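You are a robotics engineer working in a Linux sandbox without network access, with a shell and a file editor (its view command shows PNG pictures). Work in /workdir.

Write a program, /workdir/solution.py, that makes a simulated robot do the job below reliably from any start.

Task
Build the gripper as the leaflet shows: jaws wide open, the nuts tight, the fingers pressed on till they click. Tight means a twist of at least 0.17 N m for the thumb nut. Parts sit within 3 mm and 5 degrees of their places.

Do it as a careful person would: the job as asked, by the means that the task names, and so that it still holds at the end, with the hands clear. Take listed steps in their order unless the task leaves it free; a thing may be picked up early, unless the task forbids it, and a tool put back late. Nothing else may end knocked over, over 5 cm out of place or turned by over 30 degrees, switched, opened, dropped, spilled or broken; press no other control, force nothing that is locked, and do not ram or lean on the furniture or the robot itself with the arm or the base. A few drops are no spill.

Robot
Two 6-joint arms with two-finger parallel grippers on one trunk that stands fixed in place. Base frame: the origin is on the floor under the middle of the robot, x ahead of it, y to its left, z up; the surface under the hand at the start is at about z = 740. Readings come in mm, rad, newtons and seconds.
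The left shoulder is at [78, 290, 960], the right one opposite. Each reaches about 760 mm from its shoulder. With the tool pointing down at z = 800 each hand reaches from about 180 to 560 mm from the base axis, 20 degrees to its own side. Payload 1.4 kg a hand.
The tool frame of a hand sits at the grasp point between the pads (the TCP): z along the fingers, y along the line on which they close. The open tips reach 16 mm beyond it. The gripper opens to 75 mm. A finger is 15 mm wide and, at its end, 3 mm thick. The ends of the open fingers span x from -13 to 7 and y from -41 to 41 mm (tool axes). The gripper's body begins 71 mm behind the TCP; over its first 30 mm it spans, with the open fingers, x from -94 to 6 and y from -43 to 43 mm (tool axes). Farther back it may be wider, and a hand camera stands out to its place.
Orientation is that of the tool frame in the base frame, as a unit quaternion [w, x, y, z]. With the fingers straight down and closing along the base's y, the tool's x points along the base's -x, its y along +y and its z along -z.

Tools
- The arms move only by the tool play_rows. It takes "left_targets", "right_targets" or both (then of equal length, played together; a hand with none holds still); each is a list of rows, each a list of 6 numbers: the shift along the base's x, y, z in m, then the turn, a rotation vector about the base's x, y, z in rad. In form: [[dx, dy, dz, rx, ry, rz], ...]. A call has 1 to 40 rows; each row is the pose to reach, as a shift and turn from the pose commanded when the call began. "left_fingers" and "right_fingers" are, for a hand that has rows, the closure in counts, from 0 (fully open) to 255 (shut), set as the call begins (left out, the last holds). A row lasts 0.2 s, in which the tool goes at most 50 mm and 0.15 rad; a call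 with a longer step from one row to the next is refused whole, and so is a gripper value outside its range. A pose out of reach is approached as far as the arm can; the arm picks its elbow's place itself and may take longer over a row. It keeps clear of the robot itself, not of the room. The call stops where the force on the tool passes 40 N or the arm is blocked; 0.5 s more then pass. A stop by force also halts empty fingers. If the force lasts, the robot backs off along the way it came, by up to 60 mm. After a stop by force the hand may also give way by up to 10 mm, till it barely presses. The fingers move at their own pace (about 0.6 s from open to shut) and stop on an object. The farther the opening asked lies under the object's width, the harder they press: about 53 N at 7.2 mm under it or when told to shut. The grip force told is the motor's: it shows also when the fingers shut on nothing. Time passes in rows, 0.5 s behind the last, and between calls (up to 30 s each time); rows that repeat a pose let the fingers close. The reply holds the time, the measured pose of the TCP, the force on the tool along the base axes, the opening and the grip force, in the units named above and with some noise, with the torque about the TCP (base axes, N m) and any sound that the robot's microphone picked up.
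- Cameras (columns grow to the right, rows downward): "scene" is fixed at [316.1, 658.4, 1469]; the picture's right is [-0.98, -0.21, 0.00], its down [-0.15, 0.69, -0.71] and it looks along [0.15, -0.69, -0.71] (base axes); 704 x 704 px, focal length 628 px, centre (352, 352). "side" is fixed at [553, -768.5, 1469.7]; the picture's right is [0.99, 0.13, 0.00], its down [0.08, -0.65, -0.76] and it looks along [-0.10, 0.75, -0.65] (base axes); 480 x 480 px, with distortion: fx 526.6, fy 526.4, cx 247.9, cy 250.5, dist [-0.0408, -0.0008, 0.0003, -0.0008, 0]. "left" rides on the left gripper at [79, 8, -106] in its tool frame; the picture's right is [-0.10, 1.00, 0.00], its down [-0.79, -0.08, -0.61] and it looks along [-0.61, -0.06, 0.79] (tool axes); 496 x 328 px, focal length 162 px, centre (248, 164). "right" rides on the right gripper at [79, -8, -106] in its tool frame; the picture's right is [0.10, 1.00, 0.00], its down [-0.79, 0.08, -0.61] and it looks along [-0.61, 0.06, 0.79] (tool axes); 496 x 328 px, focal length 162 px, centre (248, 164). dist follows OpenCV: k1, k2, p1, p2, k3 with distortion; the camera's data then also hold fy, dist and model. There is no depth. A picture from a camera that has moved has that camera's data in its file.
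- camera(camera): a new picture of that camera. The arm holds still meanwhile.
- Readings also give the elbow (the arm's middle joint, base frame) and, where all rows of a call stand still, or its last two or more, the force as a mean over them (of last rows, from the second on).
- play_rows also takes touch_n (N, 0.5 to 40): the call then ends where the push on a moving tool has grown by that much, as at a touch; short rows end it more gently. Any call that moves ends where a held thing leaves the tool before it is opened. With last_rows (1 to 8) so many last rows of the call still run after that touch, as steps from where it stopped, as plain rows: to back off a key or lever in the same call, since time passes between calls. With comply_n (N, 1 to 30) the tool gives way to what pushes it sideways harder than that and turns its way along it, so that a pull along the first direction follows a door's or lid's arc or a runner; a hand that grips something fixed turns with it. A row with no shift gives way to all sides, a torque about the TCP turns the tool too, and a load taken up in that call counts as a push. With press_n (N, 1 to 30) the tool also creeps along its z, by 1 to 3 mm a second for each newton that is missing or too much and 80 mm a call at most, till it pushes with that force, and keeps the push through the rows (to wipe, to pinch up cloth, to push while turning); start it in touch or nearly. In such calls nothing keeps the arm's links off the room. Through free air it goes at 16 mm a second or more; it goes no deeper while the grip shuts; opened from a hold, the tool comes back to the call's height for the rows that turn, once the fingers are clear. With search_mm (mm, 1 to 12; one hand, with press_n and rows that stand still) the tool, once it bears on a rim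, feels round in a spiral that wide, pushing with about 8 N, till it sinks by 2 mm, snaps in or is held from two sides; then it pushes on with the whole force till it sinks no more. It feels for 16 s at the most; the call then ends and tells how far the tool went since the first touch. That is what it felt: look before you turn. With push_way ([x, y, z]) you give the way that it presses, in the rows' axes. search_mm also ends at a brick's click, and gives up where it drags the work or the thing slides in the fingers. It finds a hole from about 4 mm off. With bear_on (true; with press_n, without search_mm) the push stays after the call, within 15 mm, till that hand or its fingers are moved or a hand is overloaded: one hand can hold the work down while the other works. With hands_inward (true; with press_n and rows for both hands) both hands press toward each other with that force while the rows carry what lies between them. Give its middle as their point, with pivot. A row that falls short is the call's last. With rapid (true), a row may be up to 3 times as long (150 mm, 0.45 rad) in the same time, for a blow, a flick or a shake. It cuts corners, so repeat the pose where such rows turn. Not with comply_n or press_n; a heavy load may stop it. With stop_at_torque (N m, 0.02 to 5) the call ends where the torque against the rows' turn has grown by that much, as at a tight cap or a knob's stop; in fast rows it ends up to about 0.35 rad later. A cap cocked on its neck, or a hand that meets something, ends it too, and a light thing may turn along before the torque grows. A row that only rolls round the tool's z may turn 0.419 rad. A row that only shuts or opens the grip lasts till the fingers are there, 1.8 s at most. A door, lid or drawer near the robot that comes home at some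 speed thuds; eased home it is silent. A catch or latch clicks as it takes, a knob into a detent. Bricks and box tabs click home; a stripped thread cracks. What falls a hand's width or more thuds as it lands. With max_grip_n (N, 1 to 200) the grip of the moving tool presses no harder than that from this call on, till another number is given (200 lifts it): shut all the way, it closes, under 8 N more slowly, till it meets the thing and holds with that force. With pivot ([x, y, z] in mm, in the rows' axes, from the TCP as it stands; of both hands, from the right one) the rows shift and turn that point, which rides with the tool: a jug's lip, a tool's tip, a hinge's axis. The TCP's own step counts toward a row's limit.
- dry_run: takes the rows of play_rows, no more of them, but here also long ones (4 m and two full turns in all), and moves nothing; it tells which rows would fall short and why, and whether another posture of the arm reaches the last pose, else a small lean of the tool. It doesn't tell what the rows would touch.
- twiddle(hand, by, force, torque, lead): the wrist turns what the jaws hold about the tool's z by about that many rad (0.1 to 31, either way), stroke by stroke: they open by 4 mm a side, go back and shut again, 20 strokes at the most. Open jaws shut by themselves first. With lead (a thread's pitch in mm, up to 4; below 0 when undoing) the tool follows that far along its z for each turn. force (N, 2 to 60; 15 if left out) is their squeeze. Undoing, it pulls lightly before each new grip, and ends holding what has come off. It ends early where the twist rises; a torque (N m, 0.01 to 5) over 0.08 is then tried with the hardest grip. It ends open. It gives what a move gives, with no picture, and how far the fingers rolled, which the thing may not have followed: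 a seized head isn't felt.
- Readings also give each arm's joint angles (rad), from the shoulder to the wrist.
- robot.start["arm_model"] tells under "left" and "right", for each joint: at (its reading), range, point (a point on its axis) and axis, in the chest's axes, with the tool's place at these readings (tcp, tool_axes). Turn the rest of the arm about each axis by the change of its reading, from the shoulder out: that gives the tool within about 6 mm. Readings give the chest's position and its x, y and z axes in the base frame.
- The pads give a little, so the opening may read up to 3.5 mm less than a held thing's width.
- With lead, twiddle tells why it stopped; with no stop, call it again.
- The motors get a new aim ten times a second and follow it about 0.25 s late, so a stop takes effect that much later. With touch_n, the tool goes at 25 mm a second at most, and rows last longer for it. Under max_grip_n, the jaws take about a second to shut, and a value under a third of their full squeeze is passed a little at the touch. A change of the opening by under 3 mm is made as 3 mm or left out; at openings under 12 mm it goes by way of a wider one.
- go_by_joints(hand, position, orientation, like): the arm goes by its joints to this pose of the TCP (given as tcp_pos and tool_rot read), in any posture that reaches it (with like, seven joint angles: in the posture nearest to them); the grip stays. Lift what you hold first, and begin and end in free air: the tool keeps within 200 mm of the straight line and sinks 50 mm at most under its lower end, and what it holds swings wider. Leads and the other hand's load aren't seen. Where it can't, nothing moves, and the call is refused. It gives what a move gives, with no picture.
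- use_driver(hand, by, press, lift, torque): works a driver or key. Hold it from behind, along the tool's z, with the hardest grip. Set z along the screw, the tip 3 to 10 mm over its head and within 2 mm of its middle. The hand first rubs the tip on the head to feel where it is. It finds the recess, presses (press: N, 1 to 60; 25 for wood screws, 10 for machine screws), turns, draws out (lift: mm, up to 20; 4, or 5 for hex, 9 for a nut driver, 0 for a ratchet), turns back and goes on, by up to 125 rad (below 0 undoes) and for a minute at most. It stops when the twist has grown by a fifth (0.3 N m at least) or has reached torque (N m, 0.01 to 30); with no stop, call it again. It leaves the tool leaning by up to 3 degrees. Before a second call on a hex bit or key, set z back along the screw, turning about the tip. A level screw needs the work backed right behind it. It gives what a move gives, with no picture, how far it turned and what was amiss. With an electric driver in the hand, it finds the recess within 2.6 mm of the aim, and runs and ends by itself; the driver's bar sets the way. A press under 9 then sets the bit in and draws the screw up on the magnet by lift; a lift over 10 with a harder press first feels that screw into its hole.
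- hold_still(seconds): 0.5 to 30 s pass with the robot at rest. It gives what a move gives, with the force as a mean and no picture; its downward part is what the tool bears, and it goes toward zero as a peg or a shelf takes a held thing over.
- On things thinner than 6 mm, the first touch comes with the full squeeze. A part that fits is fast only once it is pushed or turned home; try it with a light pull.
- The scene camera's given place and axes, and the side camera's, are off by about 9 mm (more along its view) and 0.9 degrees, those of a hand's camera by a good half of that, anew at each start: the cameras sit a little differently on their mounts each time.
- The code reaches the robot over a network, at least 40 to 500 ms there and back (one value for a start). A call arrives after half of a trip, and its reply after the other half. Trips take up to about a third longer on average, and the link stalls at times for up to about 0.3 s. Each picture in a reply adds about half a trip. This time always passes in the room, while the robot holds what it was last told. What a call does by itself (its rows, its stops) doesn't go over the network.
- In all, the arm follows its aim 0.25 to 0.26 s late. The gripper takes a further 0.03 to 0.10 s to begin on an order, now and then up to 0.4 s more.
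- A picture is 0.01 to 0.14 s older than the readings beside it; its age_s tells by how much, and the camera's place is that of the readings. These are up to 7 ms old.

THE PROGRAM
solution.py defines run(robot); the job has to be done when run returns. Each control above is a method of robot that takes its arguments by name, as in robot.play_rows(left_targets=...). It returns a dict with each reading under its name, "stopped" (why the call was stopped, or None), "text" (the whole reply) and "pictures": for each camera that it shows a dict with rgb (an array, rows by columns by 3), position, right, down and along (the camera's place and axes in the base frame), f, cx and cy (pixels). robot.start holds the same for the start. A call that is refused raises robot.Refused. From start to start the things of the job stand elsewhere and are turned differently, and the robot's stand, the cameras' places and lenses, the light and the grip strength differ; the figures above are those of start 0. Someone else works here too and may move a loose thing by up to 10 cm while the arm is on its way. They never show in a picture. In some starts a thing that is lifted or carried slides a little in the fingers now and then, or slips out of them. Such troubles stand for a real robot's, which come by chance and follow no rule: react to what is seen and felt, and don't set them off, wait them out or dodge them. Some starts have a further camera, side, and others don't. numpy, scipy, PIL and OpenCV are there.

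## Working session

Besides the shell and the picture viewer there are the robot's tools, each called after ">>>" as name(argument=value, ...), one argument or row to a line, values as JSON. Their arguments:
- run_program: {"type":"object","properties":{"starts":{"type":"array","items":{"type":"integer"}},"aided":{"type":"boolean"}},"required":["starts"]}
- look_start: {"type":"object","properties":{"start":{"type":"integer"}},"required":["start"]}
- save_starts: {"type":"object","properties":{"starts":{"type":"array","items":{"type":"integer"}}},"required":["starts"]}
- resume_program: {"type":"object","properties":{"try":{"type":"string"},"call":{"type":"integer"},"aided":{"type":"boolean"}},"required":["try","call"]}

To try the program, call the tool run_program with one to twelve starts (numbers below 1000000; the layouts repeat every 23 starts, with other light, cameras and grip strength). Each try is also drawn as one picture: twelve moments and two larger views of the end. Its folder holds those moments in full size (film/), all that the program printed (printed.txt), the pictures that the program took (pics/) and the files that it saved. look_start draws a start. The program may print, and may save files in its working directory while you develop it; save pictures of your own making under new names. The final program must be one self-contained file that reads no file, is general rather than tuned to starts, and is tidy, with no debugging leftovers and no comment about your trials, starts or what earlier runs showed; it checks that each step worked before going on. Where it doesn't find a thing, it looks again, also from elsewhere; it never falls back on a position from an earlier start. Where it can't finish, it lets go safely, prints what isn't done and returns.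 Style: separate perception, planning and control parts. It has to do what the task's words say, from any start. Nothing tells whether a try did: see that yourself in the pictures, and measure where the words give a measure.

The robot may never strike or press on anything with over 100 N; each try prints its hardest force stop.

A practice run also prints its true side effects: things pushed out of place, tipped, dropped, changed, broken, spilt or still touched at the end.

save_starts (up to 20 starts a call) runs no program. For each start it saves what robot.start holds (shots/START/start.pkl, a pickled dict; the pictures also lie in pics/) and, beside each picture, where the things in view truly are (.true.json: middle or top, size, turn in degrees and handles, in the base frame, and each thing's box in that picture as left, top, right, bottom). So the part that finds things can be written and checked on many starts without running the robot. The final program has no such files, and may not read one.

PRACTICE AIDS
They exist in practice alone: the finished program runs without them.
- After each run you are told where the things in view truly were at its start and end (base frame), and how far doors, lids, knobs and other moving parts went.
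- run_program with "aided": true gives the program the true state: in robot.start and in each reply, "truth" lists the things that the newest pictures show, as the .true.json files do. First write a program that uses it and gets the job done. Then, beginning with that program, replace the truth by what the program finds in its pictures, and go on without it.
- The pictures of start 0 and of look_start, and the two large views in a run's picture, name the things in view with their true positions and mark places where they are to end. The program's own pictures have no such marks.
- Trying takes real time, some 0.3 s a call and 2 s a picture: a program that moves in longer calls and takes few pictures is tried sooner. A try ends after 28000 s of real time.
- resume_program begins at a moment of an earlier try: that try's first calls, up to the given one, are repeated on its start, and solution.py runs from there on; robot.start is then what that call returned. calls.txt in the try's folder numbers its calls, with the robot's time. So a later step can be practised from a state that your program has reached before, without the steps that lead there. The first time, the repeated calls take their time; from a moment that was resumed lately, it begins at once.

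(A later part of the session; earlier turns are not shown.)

```bash
cd /workdir && cat src/50_world.py
```

```text
# ======================================================================================
# Perception, part 3: what is known of the table, and how far off the arms' readings are.
# ======================================================================================

ARM_ERRORS = np.r_[np.array([15, 15, 15, 40, 40, 40]) / 1000, 3, 3, 3, np.ones(3) * 1.5 * DEG]
ARM_NOISE = np.r_[np.array([1.2, 1.2, 1.2, 2, 2, 2]) / 1000, 0.25, 0.25, 0.25, np.ones(3) * 0.1 * DEG]


def fit_mount(arm):
    """Find the true place of a hand's camera from its view of the hand's own jaws."""
    data = arm.robot.camera(camera=arm.name)["pictures"][arm.name]
    picture, bodies = Picture(data, arm.mount), hand_bodies(arm.side, arm.opening)
    axes = np.eye(6)
    axes[:3, :3], axes[:3, 3:] = arm.mount[:3, :3], np.cross(np.eye(3), arm.mount[:3, 3])
    prior = axes @ spread((3, 3, 6), 0.35) @ axes.T
    tries = [fit_pose(picture, bodies, pose(arm.mount[:3, 2] * depth), prior, search=16, reaches=(8, 5, 3)) for depth in range(-12, 13, 6)]
    fit = fit_pose(picture, bodies, max(tries, key=lambda fit: fit.agreement).pose, prior, reaches=(3, 3))
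    return inverse(fit.pose) @ arm.mount, fit.agreement


class Calibration:
    """A Kalman filter over the palm's place on the table (x, y, turn) and the errors of both arms."""

    def __init__(self, arms):
        self.slices = {arm: slice(3 + 12 * i, 15 + 12 * i) for i, arm in enumerate(arms)}
        self.state = np.zeros(3 + 12 * len(arms))
        self.covariance = np.diag(np.r_[np.zeros(3), np.tile(ARM_ERRORS, len(arms))] ** 2)

    def palm(self, state=None):
        x, y, turn = (self.state if state is None else state)[:3]
        return pose((x, y, TABLE_Z), rot_z(turn))

    def move_palm(self, frame):
        """Take the palm to be at about this pose, with no trust in it."""
        self.state[:3] = *frame[:2, 3], heading(frame[:, 0])
        self.covariance[:3], self.covariance[:, :3] = 0, 0
        self.unsettle(40)

    def unsettle(self, shift):
        """The palm may have been pushed by about so many mm."""
        self.covariance[:3, :3] += np.diag([shift, shift, shift / 80]) ** 2

    def update(self, arm, seen, covariance):
        """Take in the palm's pose in the frame of the arm's camera."""
        def miss(state):
            return untwist(inverse(arm.tool(state[self.slices[arm]]) @ arm.mount @ seen) @ self.palm(state))

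        state = self.state
        for _ in range(2):
            now = miss(state)
            slope = np.array([miss(state + step) - now for step in 1e-4 * np.eye(len(state))]).T / 1e-4
            wobble = slope[:, self.slices[arm]] * ARM_NOISE
            total = slope @ self.covariance @ slope.T + wobble @ wobble.T + 4 * covariance
            gain = self.covariance @ slope.T @ np.linalg.inv(total)
            news = now + slope @ (self.state - state)
            state = self.state - gain @ news
        surprise = news @ np.linalg.solve(total, news)
        if surprise < 40:
            self.state, self.covariance = state, self.covariance - gain @ slope @ self.covariance
            for each, part in self.slices.items():
                each.errors = state[part]
        return surprise


class Part:
    """A part of the kit. Its pose is in the base frame while it is loose, and in the palm's once it is fitted."""

    def __init__(self, kind, frame):
        self.kind, self.pose, self.shape = kind, frame, SHAPES[kind]
        self.missed, self.fast = False, kind not in ("nut", "finger", "pad")

    def middle(self):
        return apply(self.pose, self.shape.middle)

    def rest(self):
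        """The index of the way in which it lies, and the turn of its own frame with which it lies so."""
        def unlike(index, turn):
            lying = RESTS[self.kind][index][0]
            tilt = norm((self.pose @ turn)[2, :3] - lying[2, :3])
            return round(tilt + abs(apply(lying, self.shape.middle)[2] - self.middle()[2]) / 100, 3)

        return min(itertools.product(range(len(RESTS[self.kind])), SYMMETRIES[self.kind]), key=lambda pair: unlike(*pair))

    def lay(self, frame):
        """Take it to lie on the table as near to this pose as it can."""
        self.pose = frame
        index, turn = self.rest()
        lying = RESTS[self.kind][index][0] @ inverse(turn)
        self.pose = pose((*self.middle()[:2], 0), rot_z(heading((frame @ inverse(lying))[:, 0]))) @ lying
        return self


class World:
    def __init__(self, arms):
        self.calibration = Calibration(arms)
        self.loose, self.fitted, self.stand = [], [], None

    @property
    def palm(self):
        return self.calibration.palm()

    def assembly(self, kinds=tuple(SHAPES)):
        return [(PALM, np.eye(4))] + [(part.shape, part.pose) for part in self.fitted if part.kind in kinds]

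    def bodies(self, without=None):
        palm = self.palm
        built = [(PALM, palm)] + [(part.shape, palm @ part.pose) for part in self.fitted if part is not without]
        return (built * (without is None or without.kind != "palm") + [(part.shape, part.pose) for part in self.loose if part is not without]
                + [(STAND, self.stand)] * (self.stand is not None))

    def open_places(self, kind):
        """The places for a kind of part, in the palm's frame, that are still empty."""
        if kind in BEARERS:
            bearer, offset = BEARERS[kind]
            places = [part.pose @ offset for part in self.fitted if part.kind == bearer]
        else:
            places = PLACES[kind]
        return [place for place in places if all(part.kind != kind or gap(part.pose, place) > 20 for part in self.fitted)]

    def see_palm(self, arm, picture, others=()):
        """The palm's pose as this picture shows it, or None. It also refines the calibration."""
        def hidden_by(frame, firm):
            return list(others) + [(part.shape, frame @ part.pose) for part in self.fitted if part.kind not in firm]

        palm, firm = self.palm, ("wheel", "keeper")
        fit = fit_pose(picture, self.assembly(firm), palm, spread(3, 1), hidden_by(palm, firm), search=10, reaches=(5, 3, 2), tries=2)
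        if not fit.good(0.72, 50):
            found = find_palm(picture, self.assembly(), others, near=palm).pose
            fit = max(fit, fit_pose(picture, self.assembly(firm), found, spread(3, 1), hidden_by(found, firm)), key=lambda fit: fit.agreement)
        if not fit.good(0.62, 50):
            return None
        fit = fit_pose(picture, self.assembly(firm[:1]), fit.pose, spread(1.5, 0.7), hidden_by(fit.pose, firm[:1]), reaches=(2, 2))
        seen = inverse(picture.camera) @ fit.pose
        if self.calibration.update(arm, seen, fit.covariance) >= 40:
            self.calibration.move_palm(fit.pose)
            self.calibration.update(arm, seen, fit.covariance)
        picture.camera, picture.hand = arm.tool() @ arm.mount, hand_bodies(arm.side, arm.opening, arm.tool())
        log("palm", arm.name, round(fit.agreement, 2), fit.samples, untwist(inverse(self.palm) @ picture.camera @ seen) * (1, 1, 1, 57, 57, 57))
        return picture.camera @ seen

    def see_lying(self, picture, part, others):
        """Fit a loose part near its known place; None unless it is there."""
        index, _ = part.rest()
        scale = picture.f / max(apply(inverse(picture.camera), part.middle())[2], 1)
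        others = self.bodies(part) + list(others)
        if scale < 1 / COARSEST or look_at(picture, part.shape, part.pose, others)[0] < 0.5:
            return None
        doubt = on_table(part.pose, 10, 5 if part.kind == "keeper" else 2, 0.5, 8 if RESTS[part.kind][index][1] else 0.01)
        fit = fit_pose(picture, [(part.shape, np.eye(4))], part.pose, doubt, others, search=min(24, 22 * scale), reaches=(6, 4, 2), tries=3)
        part.missed = not fit.good(0.6) or look_at(picture, part.shape, fit.pose, others)[1] < 0.3
        if part.missed:
            log("missed", part.kind, part.middle(), fit.agreement, fit.samples, look_at(picture, part.shape, fit.pose, others))
            return None
        if part.kind == "keeper" and index == 1 and self.stand is not None:
            self.stand = shifted(self.stand, (fit.pose - part.pose)[:3, 3] * (1, 1, 0))
        part.lay(fit.pose)
        return fit

    def see_loose(self, picture, others=()):
        """Bring the loose parts up to date with a picture. Gives the fits of the known parts that it shows."""
        fits = {part: self.see_lying(picture, part, others) for part in self.loose}
        for kinds in ([kind for kind in COUNTS if kind != "pad"], ["pad"]):
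            known = [body for body in self.bodies() if not any(part.missed and body[1] is part.pose for part in self.loose)]
            for kind, fit in find_parts(picture, known + [(PALM_SURROUND, self.palm)] + list(others), kinds):
                self.add(Part(kind, fit.pose).lay(fit.pose), fits)
            self.place_stand()
        return fits

    def add(self, new, fits):
        """Take in a part that was found; it replaces one of its kind that cannot be where it was thought to be."""
        kin = [part for part in self.loose if part.kind == new.kind]
        complete = len(kin) + sum(part.kind == new.kind for part in self.fitted) >= COUNTS[new.kind]
        doubtful = [part for part in kin if part in fits and not fits[part] and (gap(part.pose, new.pose) < 30 or complete and part.missed)]
        log("found", new.kind, new.rest()[0], new.middle(), len(doubtful))
        if doubtful:
            self.loose.remove(min(doubtful, key=lambda part: gap(part.pose, new.pose)))
        self.loose.append(new)

    def place_stand(self):
        """The stand is under the two keepers as long as they lie side by side."""
        keepers = [part for part in self.loose if part.kind == "keeper"]
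        if len(keepers) == 2 and abs(gap(keepers[0].pose, keepers[1].pose) - 2 * STAND_OFFSET) < 6:
            across = keepers[1].middle() - keepers[0].middle()
            self.stand = pose((*(keepers[0].middle() + across / 2)[:2], TABLE_Z), rot_z(heading(across) + math.pi / 2))
            for keeper in keepers:
                keeper.pose[2, 3] = TABLE_Z + STAND_HEIGHT

    def see_fitted(self, picture, palm, part, others=(), slack=1.0):
        """Fit a part on the palm near its known place; the fit's pose is in the palm's frame."""
        doubt = {"pinion": spread(0.15 * slack, (0.1, 0.1, 8)), "rack": spread((3, 0.4 * slack, 0.2 * slack), (0.3, 0.2, 0.3)),
                 "finger": spread((2, 0.7 * slack, 0.7 * slack), slack)}.get(part.kind, spread(0.4 * slack, 0.4 * slack))
        others = [(PALM, palm)] + [(each.shape, palm @ each.pose) for each in self.fitted if each is not part] + list(others)
        fit = fit_pose(picture, [(part.shape, np.eye(4))], palm @ part.pose, doubt, others,
                       search=14 * (part.kind == "rack"), reaches=(4, 3, 2), tries=3)
        fit.share, fit.likeness = look_at(picture, part.shape, fit.pose, others)
        fit.pose = inverse(palm) @ fit.pose
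        log("fitted", part.kind, fit.agreement, fit.samples, fit.share, fit.likeness, untwist(inverse(part.pose) @ fit.pose) * (1, 1, 1, 57, 57, 57))
        return fit

    def slide_rack(self, rack, x):
        """A rack's place with the tenon end `x` nearer to its stop than in the middle; what it bears moves along."""
        side = np.sign(rack.pose[1, 3])
        offset = np.array([side * x - rack.pose[0, 3], 0, 0])
        for part in self.fitted:
            if part is rack or part.kind in BEARERS and part.pose[0, 3] * side > 0:
                part.pose = shifted(part.pose, offset)


def travel_of(rack):
    """How far out a rack in the palm's frame is; the jaws are wide open at RACK_STOP."""
    return rack[0, 3] * np.sign(rack[1, 3])
```

```bash
cd /workdir && cat src/55_plan.py
```

```text
# ======================================================================================
# Planning: grips, free space, and the way of a part from where it lies to where it goes.
# ======================================================================================

PAD_CENTRE, JAW_TIP = np.array([-0.5, 0.0, 10.5]), np.array([1.25, 0.0, 15.6])
HOVER = 50.0


def box_points(*ranges, spacing=16.0):
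    """Points on the surface of a box."""
    axes = [np.linspace(low, high, 2 + int((high - low) / spacing)) for low, high in ranges]
    grid = np.array(list(itertools.product(*axes)))
    return grid[((grid == grid.min(0)) | (grid == grid.max(0))).any(1)]


JAW_POINTS = JAWS[1].edges[::2, :3]
JAW_POINTS = np.r_[JAW_POINTS[JAW_POINTS[:, 2] > -50], JAWS[1].corners]
BODY_POINTS = np.concatenate([box_points((-30, 6), (-50, 50), (-70, -63)), box_points((-94, 6), (-43, 43), (-101, -71)),
                              box_points((-94, 6), (-52, 52), (-230, -101), spacing=30)])
CAMERA_POINTS = 17 * np.array([p / norm(p) for p in box_points((-1, 1), (-1, 1), (-1, 1), spacing=1.5)]) + (84, 0, -112)


def jaw_points(opening):
    return np.r_[JAW_POINTS + (0, opening / 2, 0), JAW_POINTS * (1, -1, 1) - (0, opening / 2, 0)]


def body_points(side):
    return np.r_[BODY_POINTS, CAMERA_POINTS + (0, 8 * side, 0)]


class Terrain:
    """A map of the heights of some bodies over the table, one cell a millimetre."""

    ORIGIN, SIZE = np.array([0.0, -800.0]), (1000, 1600)

    def __init__(self, bodies):
        heights = np.zeros(self.SIZE, np.uint8)
        for corners in sorted((apply(frame, corners) for shape, frame in bodies for corners, _ in shape.solids), key=lambda c: c[:, 2].max()):
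            cells = np.rint(16 * (corners[:, :2] - self.ORIGIN)[:, ::-1]).astype(np.int32)
            cv2.fillConvexPoly(heights, cv2.convexHull(cells), int(np.clip(2 * (corners[:, 2].max() - TABLE_Z), 0, 255)), cv2.LINE_8, 4)
        self._grown = {0: heights}

    def room(self, places):
        """The distance from each place on the table to the nearest body."""
        cells = np.rint(places - self.ORIGIN).astype(int)
        return cv2.distanceTransform(np.uint8(self._grown[0] == 0), cv2.DIST_L2, 5)[cells[:, 0], cells[:, 1]]

    def clearance(self, tools, points, margin):
        """For each tool pose: the least height of the points over what lies within `margin` of them."""
        if margin not in self._grown:
            self._grown[margin] = grown(self._grown[0], margin)
        places = (tools[:, :3].astype(np.float32) @ np.c_[points, np.ones(len(points))].T.astype(np.float32))
        x, y = (np.clip(places[:, i] - self.ORIGIN[i] + 0.5, 0, self.SIZE[i] - 1).astype(int) for i in (0, 1))
        return (places[:, 2] - TABLE_Z - 0.5 * self._grown[margin][x, y]).min(1)


class Grip:
    """A way to hold a part: the tool's pose in the part's frame, the width between the jaws, and a cost."""

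    def __init__(self, tool, width, cost):
        self.tool, self.width, self.cost = tool, width, cost


def make_grips(kind, holds):
    """All the ways of approach that keep the hand off the part.

    A hold is a point, a closing direction, a width, a cost, and the height in the part's frame down to which the jaws
    reach (None: the middle of the pads comes to the point)."""
    grips, outline = [], SHAPES[kind].edges[:, :3]
    for point, closing, width, cost, floor in holds:
        for sign, pitch in itertools.product((1, -1), range(-180, 180, 5) if floor is None else range(-55, 56, 5)):
            across = sign * np.array(closing, float)
            axes = np.array([np.cross(across, -UP), across, -UP]).T @ rot_y(pitch * DEG)
            tool = pose(point - axes @ PAD_CENTRE, axes)
            if floor is not None:
                tool = raised(tool, floor - apply(tool, JAW_POINTS)[:, 2].min())
            x, y, z = apply(inverse(tool), outline).T
            levels, outside = (-62, -8.8, 4, 15.6), np.abs(y) - width / 2
            in_jaw = ((z < 16.5) & (x < 7) & (x > np.interp(z, levels, (-61, -24, -16, -4.5)))
                      & (outside > 0.7) & (outside < np.interp(z, levels, (38, 17, 15, 13))))
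            if z.min() > -58 and not in_jaw.any():
                grips.append(Grip(tool, width, cost))
    return grips


X_AXIS, Y_AXIS = (1, 0, 0), (0, 1, 0)
GRIPS = {kind: make_grips(kind, holds) for kind, holds in {
    "palm": [((0, 0, 19), rot_z(turn * DEG)[1], 8, 0, DECK + 2) for turn in range(0, 180, 15)],
    "wheel": [((0, 0, 6), Y_AXIS, 20, 0, 0), ((0, 0, 6), Y_AXIS, 20, 4, None)],
    "pinion": [((0, 0, 6), rot_z(15 * DEG)[1], 34, 0, 0)],
    "rack": [((-46, 0, 20), Y_AXIS, 9.6, 0, 15), ((-46, 0, 27), X_AXIS, 11.6, 1, 23)] + [((x, 0, 6), Y_AXIS, 24, 2, 0) for x in (-14.5, 9, 32.5)],
    "keeper": [((x, 0, 3), Y_AXIS, 31, abs(x) / 10, -2.5) for x in (0, -15, 15)],
    "nut": [((0, 0, 9), Y_AXIS, 24, 0, 0), ((0, 0, 9), Y_AXIS, 24, 4, None)],
    "finger": [((0, -8, 12), X_AXIS, 20, 0, 5), ((0, 12, 50), Y_AXIS, 16, 1, None), ((0, 0, 10), Y_AXIS, 42, 2, None)],
    "pad": [((0, 0, 14), closing, width, cost, floor) for closing, width in ((X_AXIS, 20), (Y_AXIS, 24)) for cost, floor in ((0, 0), (4, None))],
}.items()}

# How far the hand may tilt while it fits a part, and while it takes one from the table or leaves one there.
FITTING_TILT = {kind: angle * DEG for kind, angle in dict(wheel=30, pinion=30, rack=20, keeper=20, nut=1, finger=10, pad=10).items()}
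TABLE_TILT = 55 * DEG
# Up to this distance from its shoulder a hand that points straight down can roll through its whole range.
TURNING_REACH = 482.0


def room_to_trunk(tools):
    """How far the wrist, the camera and the hand stay ahead of where they could meet the robot's own body."""
    points = np.array([(-44, 0, -166, 1), (79, 0, -106, 1), (0, 0, 0, 1), (-94, 0, -90, 1)])
    return (tools[..., 0, :] @ points.T - (207, 190, 202, 222)).min(-1)


def posture_costs(arm, tools):
    """How awkward each tool pose is for the arm, down there and hovering above; infinite if out of reach."""
    above = tools.copy()
    above[..., 2, 3] += HOVER
    joints = arm.solve(tools)
    room = np.minimum(leeway(joints), leeway(arm.solve(above)))
    costs = 3 * ramp(room, 0.35, 0.05) ** 2 + 0.1 * joints[..., 5] ** 2 + 0.5 * joints[..., 4] ** 2
    return np.where((room > 0.05) & (room_to_trunk(tools) > 0), costs + ramp(room_to_trunk(tools), 20, 0), np.inf)


def grip_costs(arm, terrain, frames, grips, gape, steepest, give=0.0):
    """The cost of each grip (columns) on a part at each pose (rows), with the jaws open by `gape` beyond its width."""
    tools = np.array(frames)[:, None] @ np.array([grip.tool for grip in grips])[None]
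    tilt = np.arccos(np.clip(-tools[..., 2, 2], -1, 1))
    costs = np.full(tilt.shape, np.inf)
    level = (tilt < steepest + 0.02) & (np.abs(tools[..., 2, 1]) < 0.15)
    costs[level] = posture_costs(arm, tools[level]) + (tilt[level] / (25 * DEG)) ** 2
    widths = np.array([grip.width for grip in grips])
    for width in set(widths):
        chosen = np.isfinite(costs) & (widths == width)
        jaws = jaw_points(width + gape)
        tight, roomy = (terrain.clearance(tools[chosen], jaws, margin) for margin in (1, 4))
        body = terrain.clearance(tools[chosen], body_points(arm.side), 10)
        costs[chosen] += np.where((tight > -0.6 - give) & (body > 3), 1.5 * ramp(roomy, -0.6, -3) + 2 * ramp(body, 15, 4), np.inf)
    return costs


class Move:
    """One arm takes a part, with its frame taken as `start`, by a grip and brings it to a goal."""

    def __init__(self, cost, arm=None, grip=None, start=None, goal=None):
        self.cost, self.arm, self.grip, self.start, self.goal = cost, arm, grip, start, goal


class Goals:
    """Poses to which a part may be brought, the cost of going on from each, and how far the hand may tilt there."""

    def __init__(self, poses, steepest=TABLE_TILT, costs=0.0, final=False):
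        self.poses, self.steepest, self.costs, self.final = np.array(poses), steepest, np.reshape(costs, (-1, 1)), final

    def leaving_costs(self, arm, terrain, kind, grips):
        costs = grip_costs(arm, terrain, self.poses, grips, 6, self.steepest, 2.5 * (kind == "keeper")) + self.costs
        if self.final and kind == "nut":
            costs[norm(self.poses[:, :2, 3] - shoulder(arm.side)[:2], axis=1) > TURNING_REACH] = np.inf
        return costs


def move_costs(arm, terrain, kind, starts, goals):
    """The cost of taking the part at each start (rows) with each grip (columns) to the best goal, and each grip's best goal."""
    grips = GRIPS[kind]
    leaving = goals.leaving_costs(arm, terrain, kind, grips)
    usable = np.flatnonzero(np.isfinite(leaving).any(0))
    totals = np.full((len(starts), len(grips)), np.inf)
    if len(usable):
        totals[:, usable] = grip_costs(arm, terrain, starts, [grips[i] for i in usable], 12, TABLE_TILT)
    return totals + leaving.min(0) + [grip.cost for grip in grips], leaving.argmin(0)


def best_move(arms, terrain, part, goals):
    """The cheapest move by one of the arms that brings the part to one of the goals, or None."""
    best, starts = Move(np.inf), [part.pose @ turn for turn in SYMMETRIES[part.kind]]
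    for arm in arms:
        totals, goal = move_costs(arm, terrain, part.kind, starts, goals)
        start, grip = np.unravel_index(totals.argmin(), totals.shape)
        if totals[start, grip] < best.cost:
            best = Move(totals[start, grip], arm, GRIPS[part.kind][grip], starts[start], goals.poses[goal[grip]])
    return best if best.arm else None


RELAY_PLACES = [(440, 300), (440, -300), (390, 170), (390, -170), (470, 0)]


def elbow_room(kind):
    return norm(SHAPES[kind].high - SHAPES[kind].low) / 2 + 20


def resting_places(terrain, kind, rests):
    """Poses in which a part could be left on free spots of the table; each row holds poses that look the same."""
    grid = np.array(list(itertools.product(range(260, 561, 15), range(-520, 521, 15))))
    grid = grid[terrain.room(grid) > elbow_room(kind)]
    spots = {tuple(grid[norm(grid - wish, axis=1).argmin()]) for wish in RELAY_PLACES if len(grid)}
    copies = SYMMETRIES[kind][::max(1, len(SYMMETRIES[kind]) // 4)]
    return np.array([[pose((*spot, 0)) @ turn @ RESTS[kind][index][0] @ copy for copy in copies]
                     for spot in sorted(spots) for turn in turns(18) for index in rests]).reshape(-1, len(copies), 4, 4)


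def stages(arms, terrain, kind, seats):
    """The goals for a part, nearest to its seat first: the seats, places one move before them, places two moves before them."""
    goals = Goals([seat @ turn for seat in seats for turn in SYMMETRIES[kind]], FITTING_TILT[kind], final=True)
    yield goals
    for rests in ([0], range(1 if kind == "keeper" else len(RESTS[kind]))):
        places = resting_places(terrain, kind, rests)
        poses = places.reshape(-1, 4, 4)
        onward = np.min([move_costs(arm, terrain, kind, poses, goals)[0].min(1) for arm in arms], 0)
        onward = np.repeat(onward.reshape(places.shape[:2]).min(1), places.shape[1])
        if not np.isfinite(onward).any():
            return
        goals = Goals(poses[np.isfinite(onward)], costs=2 * onward[np.isfinite(onward)])
        yield goals


class Drag:
    """The shut jaws come down at `tool`, behind or on a part that no grip reaches, and draw it along by `shift`."""

    def __init__(self, cost, arm=None, tool=None, shift=None):
        self.cost, self.arm, self.tool, self.shift = cost, arm, tool, shift


def plan_drag(arms, terrain, part, length=66.0):
    best, middle, own = Drag(np.inf), part.middle(), Terrain([(part.shape, part.pose)])
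    outline, top = part.shape.edges[:, :3], apply(part.pose, part.shape.corners)[:, 2].max()
    angles = np.array(list(itertools.product(range(10, 71, 4), range(-105, 106, 35)))) * DEG
    for arm, swerve in itertools.product(arms, np.array([0, -20, 20, -40, 40]) * DEG):
        way = rot_z(heading(shoulder(arm.side) - middle) + swerve)[:, 0]
        if terrain.clearance(np.array([shifted(part.pose, way * far) for far in np.linspace(20, length, 5)]), outline, 4).min() < -3:
            continue
        ahead, aside, _ = ((apply(part.pose, outline) - middle) @ rot_z(heading(way))).T
        extent = -ahead[np.abs(aside) < 4].min()
        for behind in np.arange(0, extent + 16, 3):
            tip = np.r_[(middle - way * behind)[:2], top + 30]
            tools = np.array([tool_at(arm.side, tip, *each) @ pose(-JAW_TIP) for each in angles])
            drop = own.clearance(tools, jaw_points(0), 1)
            tools[:, 2, 3] -= drop
            ends = tools.copy()
            ends[:, :3, 3] += way * length
            free = np.all([terrain.clearance(at, points, margin) > least for at in (tools, ends)
                           for points, margin, least in ((jaw_points(0), 4, -1), (body_points(arm.side), 10, 6))], 0)
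            hook = np.clip(drop - 30, 0, 8)
            costs = posture_costs(arm, tools) + posture_costs(arm, ends) + angles[:, 0] + 3 * abs(swerve) + behind / 20
            costs = np.where(free, costs - hook / 2 + max(0, extent - behind) / 3, np.inf)
            if costs.min() < best.cost:
                best = Drag(costs.min(), arm, tools[costs.argmin()], way * length)
    return best if best.arm else None


def sites(world):
    """Poses of the palm at which a hand can work straight down on all of it, best first, each with the parts in its way."""
    poses = [world.palm] + [pose((x, y, TABLE_Z), rot_z(turn * DEG))
                            for x, y, turn in itertools.product(range(315, 421, 15), range(-200, 201, 20), range(0, 180, 15))]
    poses = np.array(poses)
    spots = poses[:, :2] @ np.array([(x, y, 0, 1) for x, y in STUDS + [(-55, -18), (55, 18)]]).T
    reached = sum(norm(spots - shoulder(side)[:2, None], axis=1) < TURNING_REACH - 12 for side in (1, -1)) * (spots[:, 0] > 280)
    costs = np.where(reached > 0, 0.6 * (2 - reached), np.inf).sum(1) + norm(poses[:, :2, 3] - (345, 0), axis=1) / 200

    def in_the_way(shape, frame, margin):
        local = (apply(frame, shape.edges[::3, :3])[None] - poses[:, None, :3, 3]) @ poses[:, :3, :3]
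        return (np.abs(local[..., :2]) < PALM.high[:2] + margin).all(2).any(1)

    blocking = np.array([in_the_way(part.shape, part.pose, 18) for part in world.loose]).reshape(-1, len(poses))
    blocking[:, 0] = False
    costs += 2 * blocking.sum(0) + 2 * (np.arange(len(poses)) > 0)
    if world.stand is not None:
        costs[1:][in_the_way(STAND, world.stand, 45)[1:]] = np.inf
    for index in np.argsort(costs)[:np.isfinite(costs).sum()]:
        yield poses[index], [part for part, blocks in zip(world.loose, blocking[:, index]) if blocks]


def transit(arm, terrain, goal, load=np.zeros((0, 3))):
    """A joint path to `goal`, arched by the shoulder as much as the hand and its load need to stay clear."""
    points = np.r_[jaw_points(arm.opening)[::3], body_points(arm.side), load]
    start, change = arm.joints, goal - arm.joints
    way = displacement(arm.place_of(start), arm.place_of(goal))
    count = 2 + int(max(norm(way[:3]) / 38, norm(way[3:]) / 0.12, np.abs(change).max() / 0.12))
    shares = np.linspace(0, 1, count + 3)
    ends = terrain.clearance(np.array([arm.place_of(start), arm.place_of(goal)]), points, 15).min()
    for arch in np.arange(0, 0.6, 0.06):
        path = start + change * ramp(shares, 0.1 * (arch > 0), 1 - 0.1 * (arch > 0))[:, None]
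        path[:, 1] -= arch * ramp(np.minimum(shares, 1 - shares), 0, 0.25)
        if terrain.clearance(np.array([arm.place_of(joints) for joints in path]), points, 15).min() > min(20, ends - 2):
            break
    return list(path[1:])


def viewpoint(arm, terrain, point, distance, tilt=0.0, roll=0.0, lean=0.0):
    """The tool pose nearest to the wished angles from which the camera has `point` well in view."""
    sight = arm.mount[:3, 3] + distance * np.array([-0.3, 0, 0.954])
    angles = np.array(list(itertools.product(range(-20, 61, 10), range(-100, 101, 20), (-20, 0, 20)))) * DEG
    tools = np.array([tool_at(arm.side, point, *each) @ pose(-sight) for each in angles])
    costs = posture_costs(arm, tools) + (((angles - (tilt, roll, lean)) / (0.25, 0.5, 0.2)) ** 2).sum(1)
    costs[terrain.clearance(tools, np.r_[jaw_points(arm.opening), body_points(arm.side)], 20) < 30] = np.inf
    return tools[costs.argmin()] if np.isfinite(costs.min()) else None
```

```bash
cd /workdir && cat src/60_arm.py src/70_skills.py
```

```text
# ======================================================================================
# Control, part 1: one arm with soft, sticky joints, its hand and its camera.
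# ======================================================================================

FRICTION = np.array([6, 25, 13, 13, 11, 12]) / 1000
SAG = np.array([0, 4, 3.5, 0, 0, 0]) / 1000
BACKLASH = np.array([2.5, 0, 0, 0, 2.5, 0]) / 1000
STIFFNESS = np.array([80, 80, 80, 12, 10, 10]) * 1000.0
RUN_UP = np.array([-18, 0, 0, 0, 36, -24]) / 1000
RUN_UP_HEIGHT = 24.0
WIDEST = 75.0


class Arm:
    """Poses that go in and out are true ones: `errors` holds the offsets of the joints and of the tool."""

    def __init__(self, robot, name):
        self.robot, self.name, self.side = robot, name, SIDES[name]
        self.errors, self.direction, self.pushing = np.zeros(12), np.zeros(6), 0
        self.lead = {1: FRICTION - SAG, -1: -FRICTION - SAG}
        self.read(robot.start)
        self.mount = inverse(self.tool()) @ camera_pose(robot.start["pictures"][name])
        self.command, self.in_step, self.partner = self.tool(), False, None

    def read(self, reply):
        angles, side = reply[self.name + "_joint angles"], self.side
        rounded = np.array([-side * angles[0], angles[1], angles[3], angles[4], side * (angles[5] - math.pi / 2), -side * angles[6]])
        miss = reply[self.name + "_tcp_pos"] - forward(side, rounded)[:3, 3]
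        self.joints = rounded + np.linalg.lstsq(jacobian(side, rounded)[:3], miss, rcond=0.05)[0]
        self.opening = reply[self.name + "_grip_width"]
        self.force = np.array(reply.get(self.name + "_mean force", reply[self.name + "_ft_force"]))
        self.torque = np.array(reply[self.name + "_ft_torque"])
        self.stopped, self.heard = reply.get("stopped"), str(reply.get("heard", ""))
        self.fell_short = "out of reach" in reply.get("text", "")

    def tool(self, errors=None):
        errors = self.errors if errors is None else errors
        return forward(self.side, self.joints + errors[:6] - BACKLASH * self.direction) @ twist(errors[6:])

    def solve(self, tools):
        return backward(self.side, tools @ inverse(twist(self.errors[6:]))) - self.errors[:6]

    def place_of(self, joints):
        return forward(self.side, joints + self.errors[:6]) @ twist(self.errors[6:])

    def picture(self):
        tool = self.tool()
        picture = Picture(self.robot.camera(camera=self.name)["pictures"][self.name], tool @ self.mount)
        picture.hand = hand_bodies(self.side, self.opening, tool)
        return picture

    def deflection(self, joints, force, torque=(0, 0, 0)):
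        """How far the joints' commands must lead for the tool to exert a force in N and a torque in N m."""
        return jacobian(self.side, joints).T @ np.r_[force, 1000 * np.asarray(torque)] / STIFFNESS

    def guess_command(self):
        """After a call that moved the command by itself: infer it from the motors' load."""
        self.command, self.in_step = forward(self.side, self.joints - self.deflection(self.joints, self.force, self.torque)), False

    def get_in_step(self):
        """In free air: give an absolute command, so that the command is known exactly again."""
        if not self.in_step:
            here = forward(self.side, self.joints - SAG)
            x, y, z, w = Rotation.from_matrix(here[:3, :3]).as_quat().tolist()
            try:
                self.read(self.robot.go_by_joints(hand=self.name, position=here[:3, 3].tolist(), orientation=[w, x, y, z]))
                self.command, self.in_step = here, True
            except self.robot.Refused:
                self.guess_command()

    def play(self, poses, opening=None, **options):
        """Send commanded poses as rows. Tells whether all of them were played."""
        rows, last, pace = [], self.command, 3 if options.get("rapid") else 1
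        for goal in poses:
            step = displacement(last, goal)
            count = 1 + int(max(norm(step[:3]) / 48, norm(step[3:]) / 0.145) / pace)
            rows, last = rows + [blend(last, goal, (i + 1) / count) for i in range(count)], goal
        if opening is not None:
            options[self.name + "_fingers"] = int(np.clip(round(255 * (1 - opening / WIDEST)), 0, 255))
        for first in range(0, len(rows), 40):
            chunk = rows[first:first + 40]
            options[self.name + "_targets"] = [(displacement(self.command, row) / (1000, 1000, 1000, 1, 1, 1)).tolist() for row in chunk]
            self.read(self.robot.play_rows(**options))
            self.command = chunk[-1]
            if self.stopped:
                self.command = forward(self.side, self.joints)
                self.in_step = self.partner.in_step = False
                return False
            if self.fell_short:
                self.guess_command()
                return False
        return True

    def follow(self, path, opening=None, pushes=None, **options):
        """Move the joints through a path, one row each; the commands lead by the friction and by the `pushes` in N."""
        last, lead, poses = self.resting(), -SAG, []
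        for joints, push in zip(path, pushes or [0] * len(path)):
            moving = np.abs(joints - last) > 5e-4
            self.direction = np.where(moving, np.sign(joints - last), self.direction)
            lead = np.where(moving, np.where(self.direction > 0, self.lead[1], self.lead[-1]), lead)
            poses.append(forward(self.side, joints + BACKLASH * self.direction + lead + (self.deflection(joints, -push * UP) if push else 0)))
            last = joints
        done = self.play(poses, opening, **options)
        self.pushing = pushes[-1] if pushes and done else 0
        return done

    def line(self, target, start=None, step=35.0):
        """The joint path of a straight move."""
        start = self.tool() if start is None else start
        way = displacement(start, target)
        count = 1 + int(max(norm(way[:3]) / step, norm(way[3:]) / 0.11))
        return self.reachable([blend(start, target, (i + 1) / count) for i in range(count)])

    def reachable(self, tools):
        path = self.solve(np.array(tools))
        return [joints for joints, room in zip(path, leeway(path + self.errors[:6])) if room > -0.1]

    def descent(self, target, clear, beyond=0.0):
        """A joint path down onto a pose. All joints have a run-up, and from the height `clear` on it is straight."""
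        heights = np.r_[np.linspace(clear + RUN_UP_HEIGHT, clear, 5), np.linspace(clear, -beyond, 2 + int((clear + beyond) / 6))[1:]]
        path = self.solve(np.array([raised(target, height) for height in heights]))
        path += RUN_UP * ramp(heights, clear, clear + RUN_UP_HEIGHT)[:, None]
        return list(path[~np.isnan(path).any(1)])

    def land(self, target, clear=0.0, beyond=0.0, lead_in=None, opening=None):
        """Come down on a pose in one steady move, which lets the joints slide rather than stick and slip."""
        path = self.descent(target, clear, beyond)
        if lead_in is None:
            lead_in = self.line(self.place_of(path[0]))
        return self.follow(lead_in + path + path[-1:], opening)

    def learn_friction(self, target):
        """After a landing in free air: take part of each joint's miss into its lead."""
        miss = np.clip(self.resting() - self.solve(target), -0.008, 0.008)
        for sign in (1, -1):
            self.lead[sign] = self.lead[sign] - 0.25 * np.nan_to_num(miss) * (self.direction == sign)

    def overtravel(self):
        """How far to aim beyond a contact to be sure of a light push in spite of the shoulder's friction."""
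        return 0.024 * norm((self.tool()[:3, 3] - shoulder(self.side))[:2])

    def resting(self):
        return self.joints - BACKLASH * self.direction

    def push(self, force, joints=None, opening=None, **options):
        """Change the downward push to `force` in steps of 4 N, with the joints aimed at one place."""
        pushes = list(np.linspace(self.pushing, force, 2 + int(abs(force - self.pushing) / 4))[1:]) + [force] * 2
        return self.follow([self.resting() if joints is None else joints] * len(pushes), opening, pushes, **options)

    def set_jaws(self, opening, **options):
        """Open or shut with the arm relaxed, so that it can give way to what the jaws meet."""
        if self.pushing > 9:
            self.push(4)
        return self.follow([self.resting()] * 3, opening, **options)


# ======================================================================================
# Control, part 2: looking, picking, putting down and dragging.
# ======================================================================================

CALIBRATION_VIEWS = [(230, 0, 0, 0), (200, 0, 60, 0), (200, 0, -60, 0), (170, 30, 0, 20), (170, 30, 0, -20), (170, 0, 0, 0)]
SEARCH_PLACES = [(x, y) for x in (330, 480, 640) for y in (0, 220, -220, 440, -440)]
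PAD_GIVE = 1.4


class Trouble(Exception):
    """A step did not work out; the table has to be looked at anew."""


class Replan(Exception):
    """A close look showed that the plan for a step does not fit."""


class Load:
    """A part in a hand, with its pose in the tool frame."""

    def __init__(self, arm, part, frame):
        self.arm, self.part, self.pose, self.width = arm, part, frame, arm.opening

    def body(self):
        return self.part.shape, self.arm.tool() @ self.pose

    def points(self):
        return apply(self.pose, self.part.shape.edges[::4, :3])

    def tool_for(self, frame):
        return frame @ inverse(self.pose)

    def slipped_out(self):
        return self.arm.opening < self.width - 3


class Handler:
    """Both arms, what they know of the table, and the part that one of them holds."""

    def __init__(self, robot):
        self.robot = robot
        self.arms = [Arm(robot, name) for name in SIDES]
        self.arms[0].partner, self.arms[1].partner = self.arms[::-1]
        self.world = World(self.arms)
        self.load, self.scene_correction = None, np.eye(4)

    def terrain(self, without=None):
        return Terrain(self.world.bodies(self.load.part if self.load else without))

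    def check(self, done, arm):
        if self.load and self.load.slipped_out():
            raise Trouble(f"the {self.load.part.kind} slipped out")
        if not done:
            raise Trouble(arm.stopped or "a pose was out of reach")

    def path_to(self, arm, goal):
        if arm.partner.tool()[0, 3] > 230:
            self.park(arm.partner)
        arm.get_in_step()
        return transit(arm, self.terrain(), goal, *([self.load.points()] if self.load else []))

    def travel(self, arm, tool, opening=None):
        path = self.path_to(arm, arm.solve(tool))
        self.check(arm.follow(path + path[-1:], opening), arm)

    def hover(self, arm, tool, opening=None):
        """Go to a pose in free air and land on it precisely."""
        path = arm.descent(tool, 0)
        if not path:
            raise Replan
        self.check(arm.land(tool, lead_in=self.path_to(arm, path[0]), opening=opening), arm)
        arm.learn_friction(tool)
        log("hover", displacement(tool, arm.tool()) * (1, 1, 1, 57, 57, 57))

    def rise(self, arm):
        self.check(arm.follow(arm.line(raised(arm.tool(), HOVER), step=20)), arm)

    def park(self, arm):
        if arm.tool()[0, 3] > 200:
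            arm.get_in_step()
            arm.follow(transit(arm, self.terrain(), arm.solve(tool_at(arm.side, (170, 525 * arm.side, 950)))), WIDEST)

    def view(self, arm, point, *wishes):
        """A picture of a point by the arm's camera, or None if it has no viewpoint for that."""
        tool = viewpoint(arm, self.terrain(), point, *wishes)
        if tool is None:
            return None
        self.travel(arm, tool, WIDEST)
        return arm.picture()

    def scene(self):
        for arm in self.arms:
            self.park(arm)
        data = self.robot.camera(camera="scene")["pictures"]["scene"]
        return Picture(data, self.scene_correction @ camera_pose(data))

    def calibrate(self, arm, views):
        """Look at the palm from several sides. Tells how many of the pictures showed it."""
        seen = 0
        for distance, *angles in views:
            picture = self.view(arm, self.world.palm[:3, 3] + DECK * UP, distance, *np.array(angles) * DEG)
            seen += picture is not None and self.world.see_palm(arm, picture) is not None
        log("errors", arm.name, seen, arm.errors * np.r_[[1000] * 6, 1, 1, 1, 57, 57, 57], self.world.calibration.state[:3])
        return seen

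    def search(self, enough, near=None):
        """Look over the table with the hands' cameras, beginning near a place, until there is `enough`."""
        for place in sorted(SEARCH_PLACES, key=lambda place: -place[1] if near is None else norm(near[:2] - place)):
            arm = self.arms[int(place[1] < 0)]
            picture = None if enough(None) else self.view(arm, np.r_[place, TABLE_Z], 240)
            if picture is not None:
                keep("search", picture, arm=arm.name)
                enough(picture)

    def see_closely(self, arm, part):
        """The part's pose as the hand's camera shows it, and the camera's place. The neighbours are seen too."""
        picture, expected = arm.picture(), part.pose
        if part.kind == "palm" or part in self.world.fitted:
            palm = self.see_palm(arm, picture)
            frame = palm if part.kind == "palm" else palm @ self.world.see_fitted(picture, palm, part).pose
            return frame, picture.camera[:3, 3]
        fit = self.world.see_loose(picture)[part]
        keep("part", picture, arm=arm.name, bodies=[(p.kind, fit.pose if fit and p is part else p.pose) for p in self.world.loose])
        if fit is None:
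            if part not in self.world.loose:
                raise Replan
            self.world.loose.remove(part)
            raise Trouble(f"the {part.kind} is not where it was")
        log("part", part.kind, fit.agreement, fit.samples, displacement(expected, fit.pose) * (1, 1, 1, 57, 57, 57))
        return fit.pose, picture.camera[:3, 3]

    def see_palm(self, arm, picture):
        palm = self.world.see_palm(arm, picture, [self.load.body()] if self.load else [])
        if palm is None:
            keep("nopalm", picture, arm=arm.name, bodies=[("palm", self.world.palm)])
            raise Trouble("the palm is not seen")
        return palm

    def see_load(self, picture):
        """Refine the pose of the part in the jaws; if it seems to have slid, search more widely."""
        load, tool = self.load, self.load.arm.tool()
        pads, offset = tool @ pose(PAD_CENTRE), inverse(pose(PAD_CENTRE)) @ load.pose
        body, flat = [(load.part.shape, offset)], load.part.kind in ("wheel", "pinion", "nut", "pad")
        fit = fit_pose(picture, body, pads, spread((1.2, 0.25, 0.4 if flat else 1.5), (0.3, 1.0, 0.3)), reaches=(3, 2, 2))
        log("load", fit.agreement, fit.samples, untwist(inverse(pads) @ fit.pose) * (1, 1, 1, 57, 57, 57))
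        if not fit.good(0.75):
            slid = fit_pose(picture, body, pads, spread((4, 0.25, 4), (0.3, 6, 0.3)), search=10, reaches=(5, 3, 2), tries=3)
            log("slid?", slid.agreement, slid.samples, untwist(inverse(pads) @ slid.pose) * (1, 1, 1, 57, 57, 57))
            if slid.agreement > fit.agreement + 0.15:
                fit = slid
        if fit.good(0.7):
            load.pose = inverse(tool) @ fit.pose @ offset

    def take(self, part, move):
        """Shut the jaws on a part."""
        arm, grip = move.arm, move.grip
        loose = part in self.world.loose
        if loose:
            part.pose = move.start
        self.hover(arm, raised(move.start @ grip.tool, HOVER), WIDEST)
        frame, eye = self.see_closely(arm, part)
        if part.kind == "palm" and frame[:3, 0] @ move.start[:3, 0] < 0:
            frame = frame @ HALF_TURN
        if gap(frame, move.start) > 25 or loose and np.isinf(grip_costs(arm, self.terrain(part), [part.pose], [grip], 12, TABLE_TILT, 0.5)):
            raise Replan
        lowest = apply(move.start @ grip.tool, JAW_POINTS)[:, 2].min() - TABLE_Z
        for _ in range(4):
            target = frame @ grip.tool
            self.check(arm.land(target, clear=14, beyond=arm.overtravel() * (lowest < 2.5), opening=grip.width + 14), arm)
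            rise = arm.tool()[2, 3] - target[2, 3] + lowest
            if lowest < 2.5 and abs(rise) < 7:
                sight = apply(frame, part.shape.middle) - eye
                frame = shifted(frame, sight * rise / sight[2])
            miss = target[:3, :3].T @ displacement(frame @ grip.tool, arm.tool())[:3]
            log("landed", rise, miss, arm.force)
            if abs(miss[1]) < 3 and norm(miss[::2]) < 2.2:
                break
        if norm(miss) > 7:
            raise Trouble(f"the jaws did not get around the {part.kind}")
        arm.set_jaws(0, max_grip_n=200)
        log("closed", arm.opening, grip.width)
        if abs(arm.opening + PAD_GIVE - grip.width) > 3:
            raise Trouble(f"the jaws did not shut on the {part.kind} as they should")
        offset = untwist(inverse(frame @ grip.tool) @ arm.tool()) * (1, 0, 1, 0, 1, 0)
        self.load = Load(arm, part, inverse(grip.tool @ twist(offset)))
        if loose:
            self.world.loose.remove(part)

    def let_go(self):
        load, self.load = self.load, None
        load.arm.set_jaws(load.width + 9)
        self.rise(load.arm)

    def put_down(self, goal):
        load, arm, part = self.load, self.load.arm, self.load.part
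        self.hover(arm, raised(load.tool_for(goal), 30))
        picture = arm.picture()
        if part.kind != "palm":
            self.see_load(picture)
            self.world.see_loose(picture, [load.body()])
        keep("load", picture, arm=arm.name, bodies=[(part.kind, load.body()[1])])
        if self.terrain().clearance(goal[None], part.shape.edges[:, :3], 6)[0] < -2:
            raise Trouble("the spot is not free")
        self.check(arm.land(load.tool_for(goal), beyond=0.7 * arm.overtravel()), arm)
        log("put", displacement(goal, load.body()[1]) * (1, 1, 1, 57, 57, 57), arm.force)
        part.lay(pose(load.body()[1][:3, 3], goal[:3, :3]))
        if part.kind == "palm":
            self.world.calibration.move_palm(part.pose)
        else:
            self.world.loose.append(part)
        self.let_go()

    def drag(self, part, plan):
        """Draw a part that no grip reaches towards the robot, with the shut jaws lightly pressed down behind or on it."""
        arm, expected = plan.arm, part.pose
        self.hover(arm, raised(plan.tool, 45), 36)
        frame, _ = self.see_closely(arm, part)
        plan = plan_drag([arm], self.terrain(part), part)
        if plan is None or gap(frame, expected) > 25:
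            raise Replan
        self.hover(arm, raised(plan.tool, 25), 0)
        self.check(arm.land(plan.tool, clear=10, beyond=0.7 * arm.overtravel()), arm)
        log("hook", displacement(plan.tool, arm.tool()) * (1, 1, 1, 57, 57, 57), arm.force)
        path = arm.line(shifted(plan.tool, plan.shift), plan.tool, step=4)
        self.check(arm.follow(path, pushes=[3] * len(path)), arm)
        log("dragged", displacement(shifted(plan.tool, plan.shift), arm.tool()) * (1, 1, 1, 57, 57, 57), arm.force)
        part.pose = shifted(part.pose, 0.85 * plan.shift)
        self.check(arm.follow(arm.line(raised(shifted(arm.tool(), -0.1 * plan.shift), 20), step=10)), arm)
        self.hover(arm, raised(arm.tool(), 30), WIDEST)
        self.see_closely(arm, part)
```

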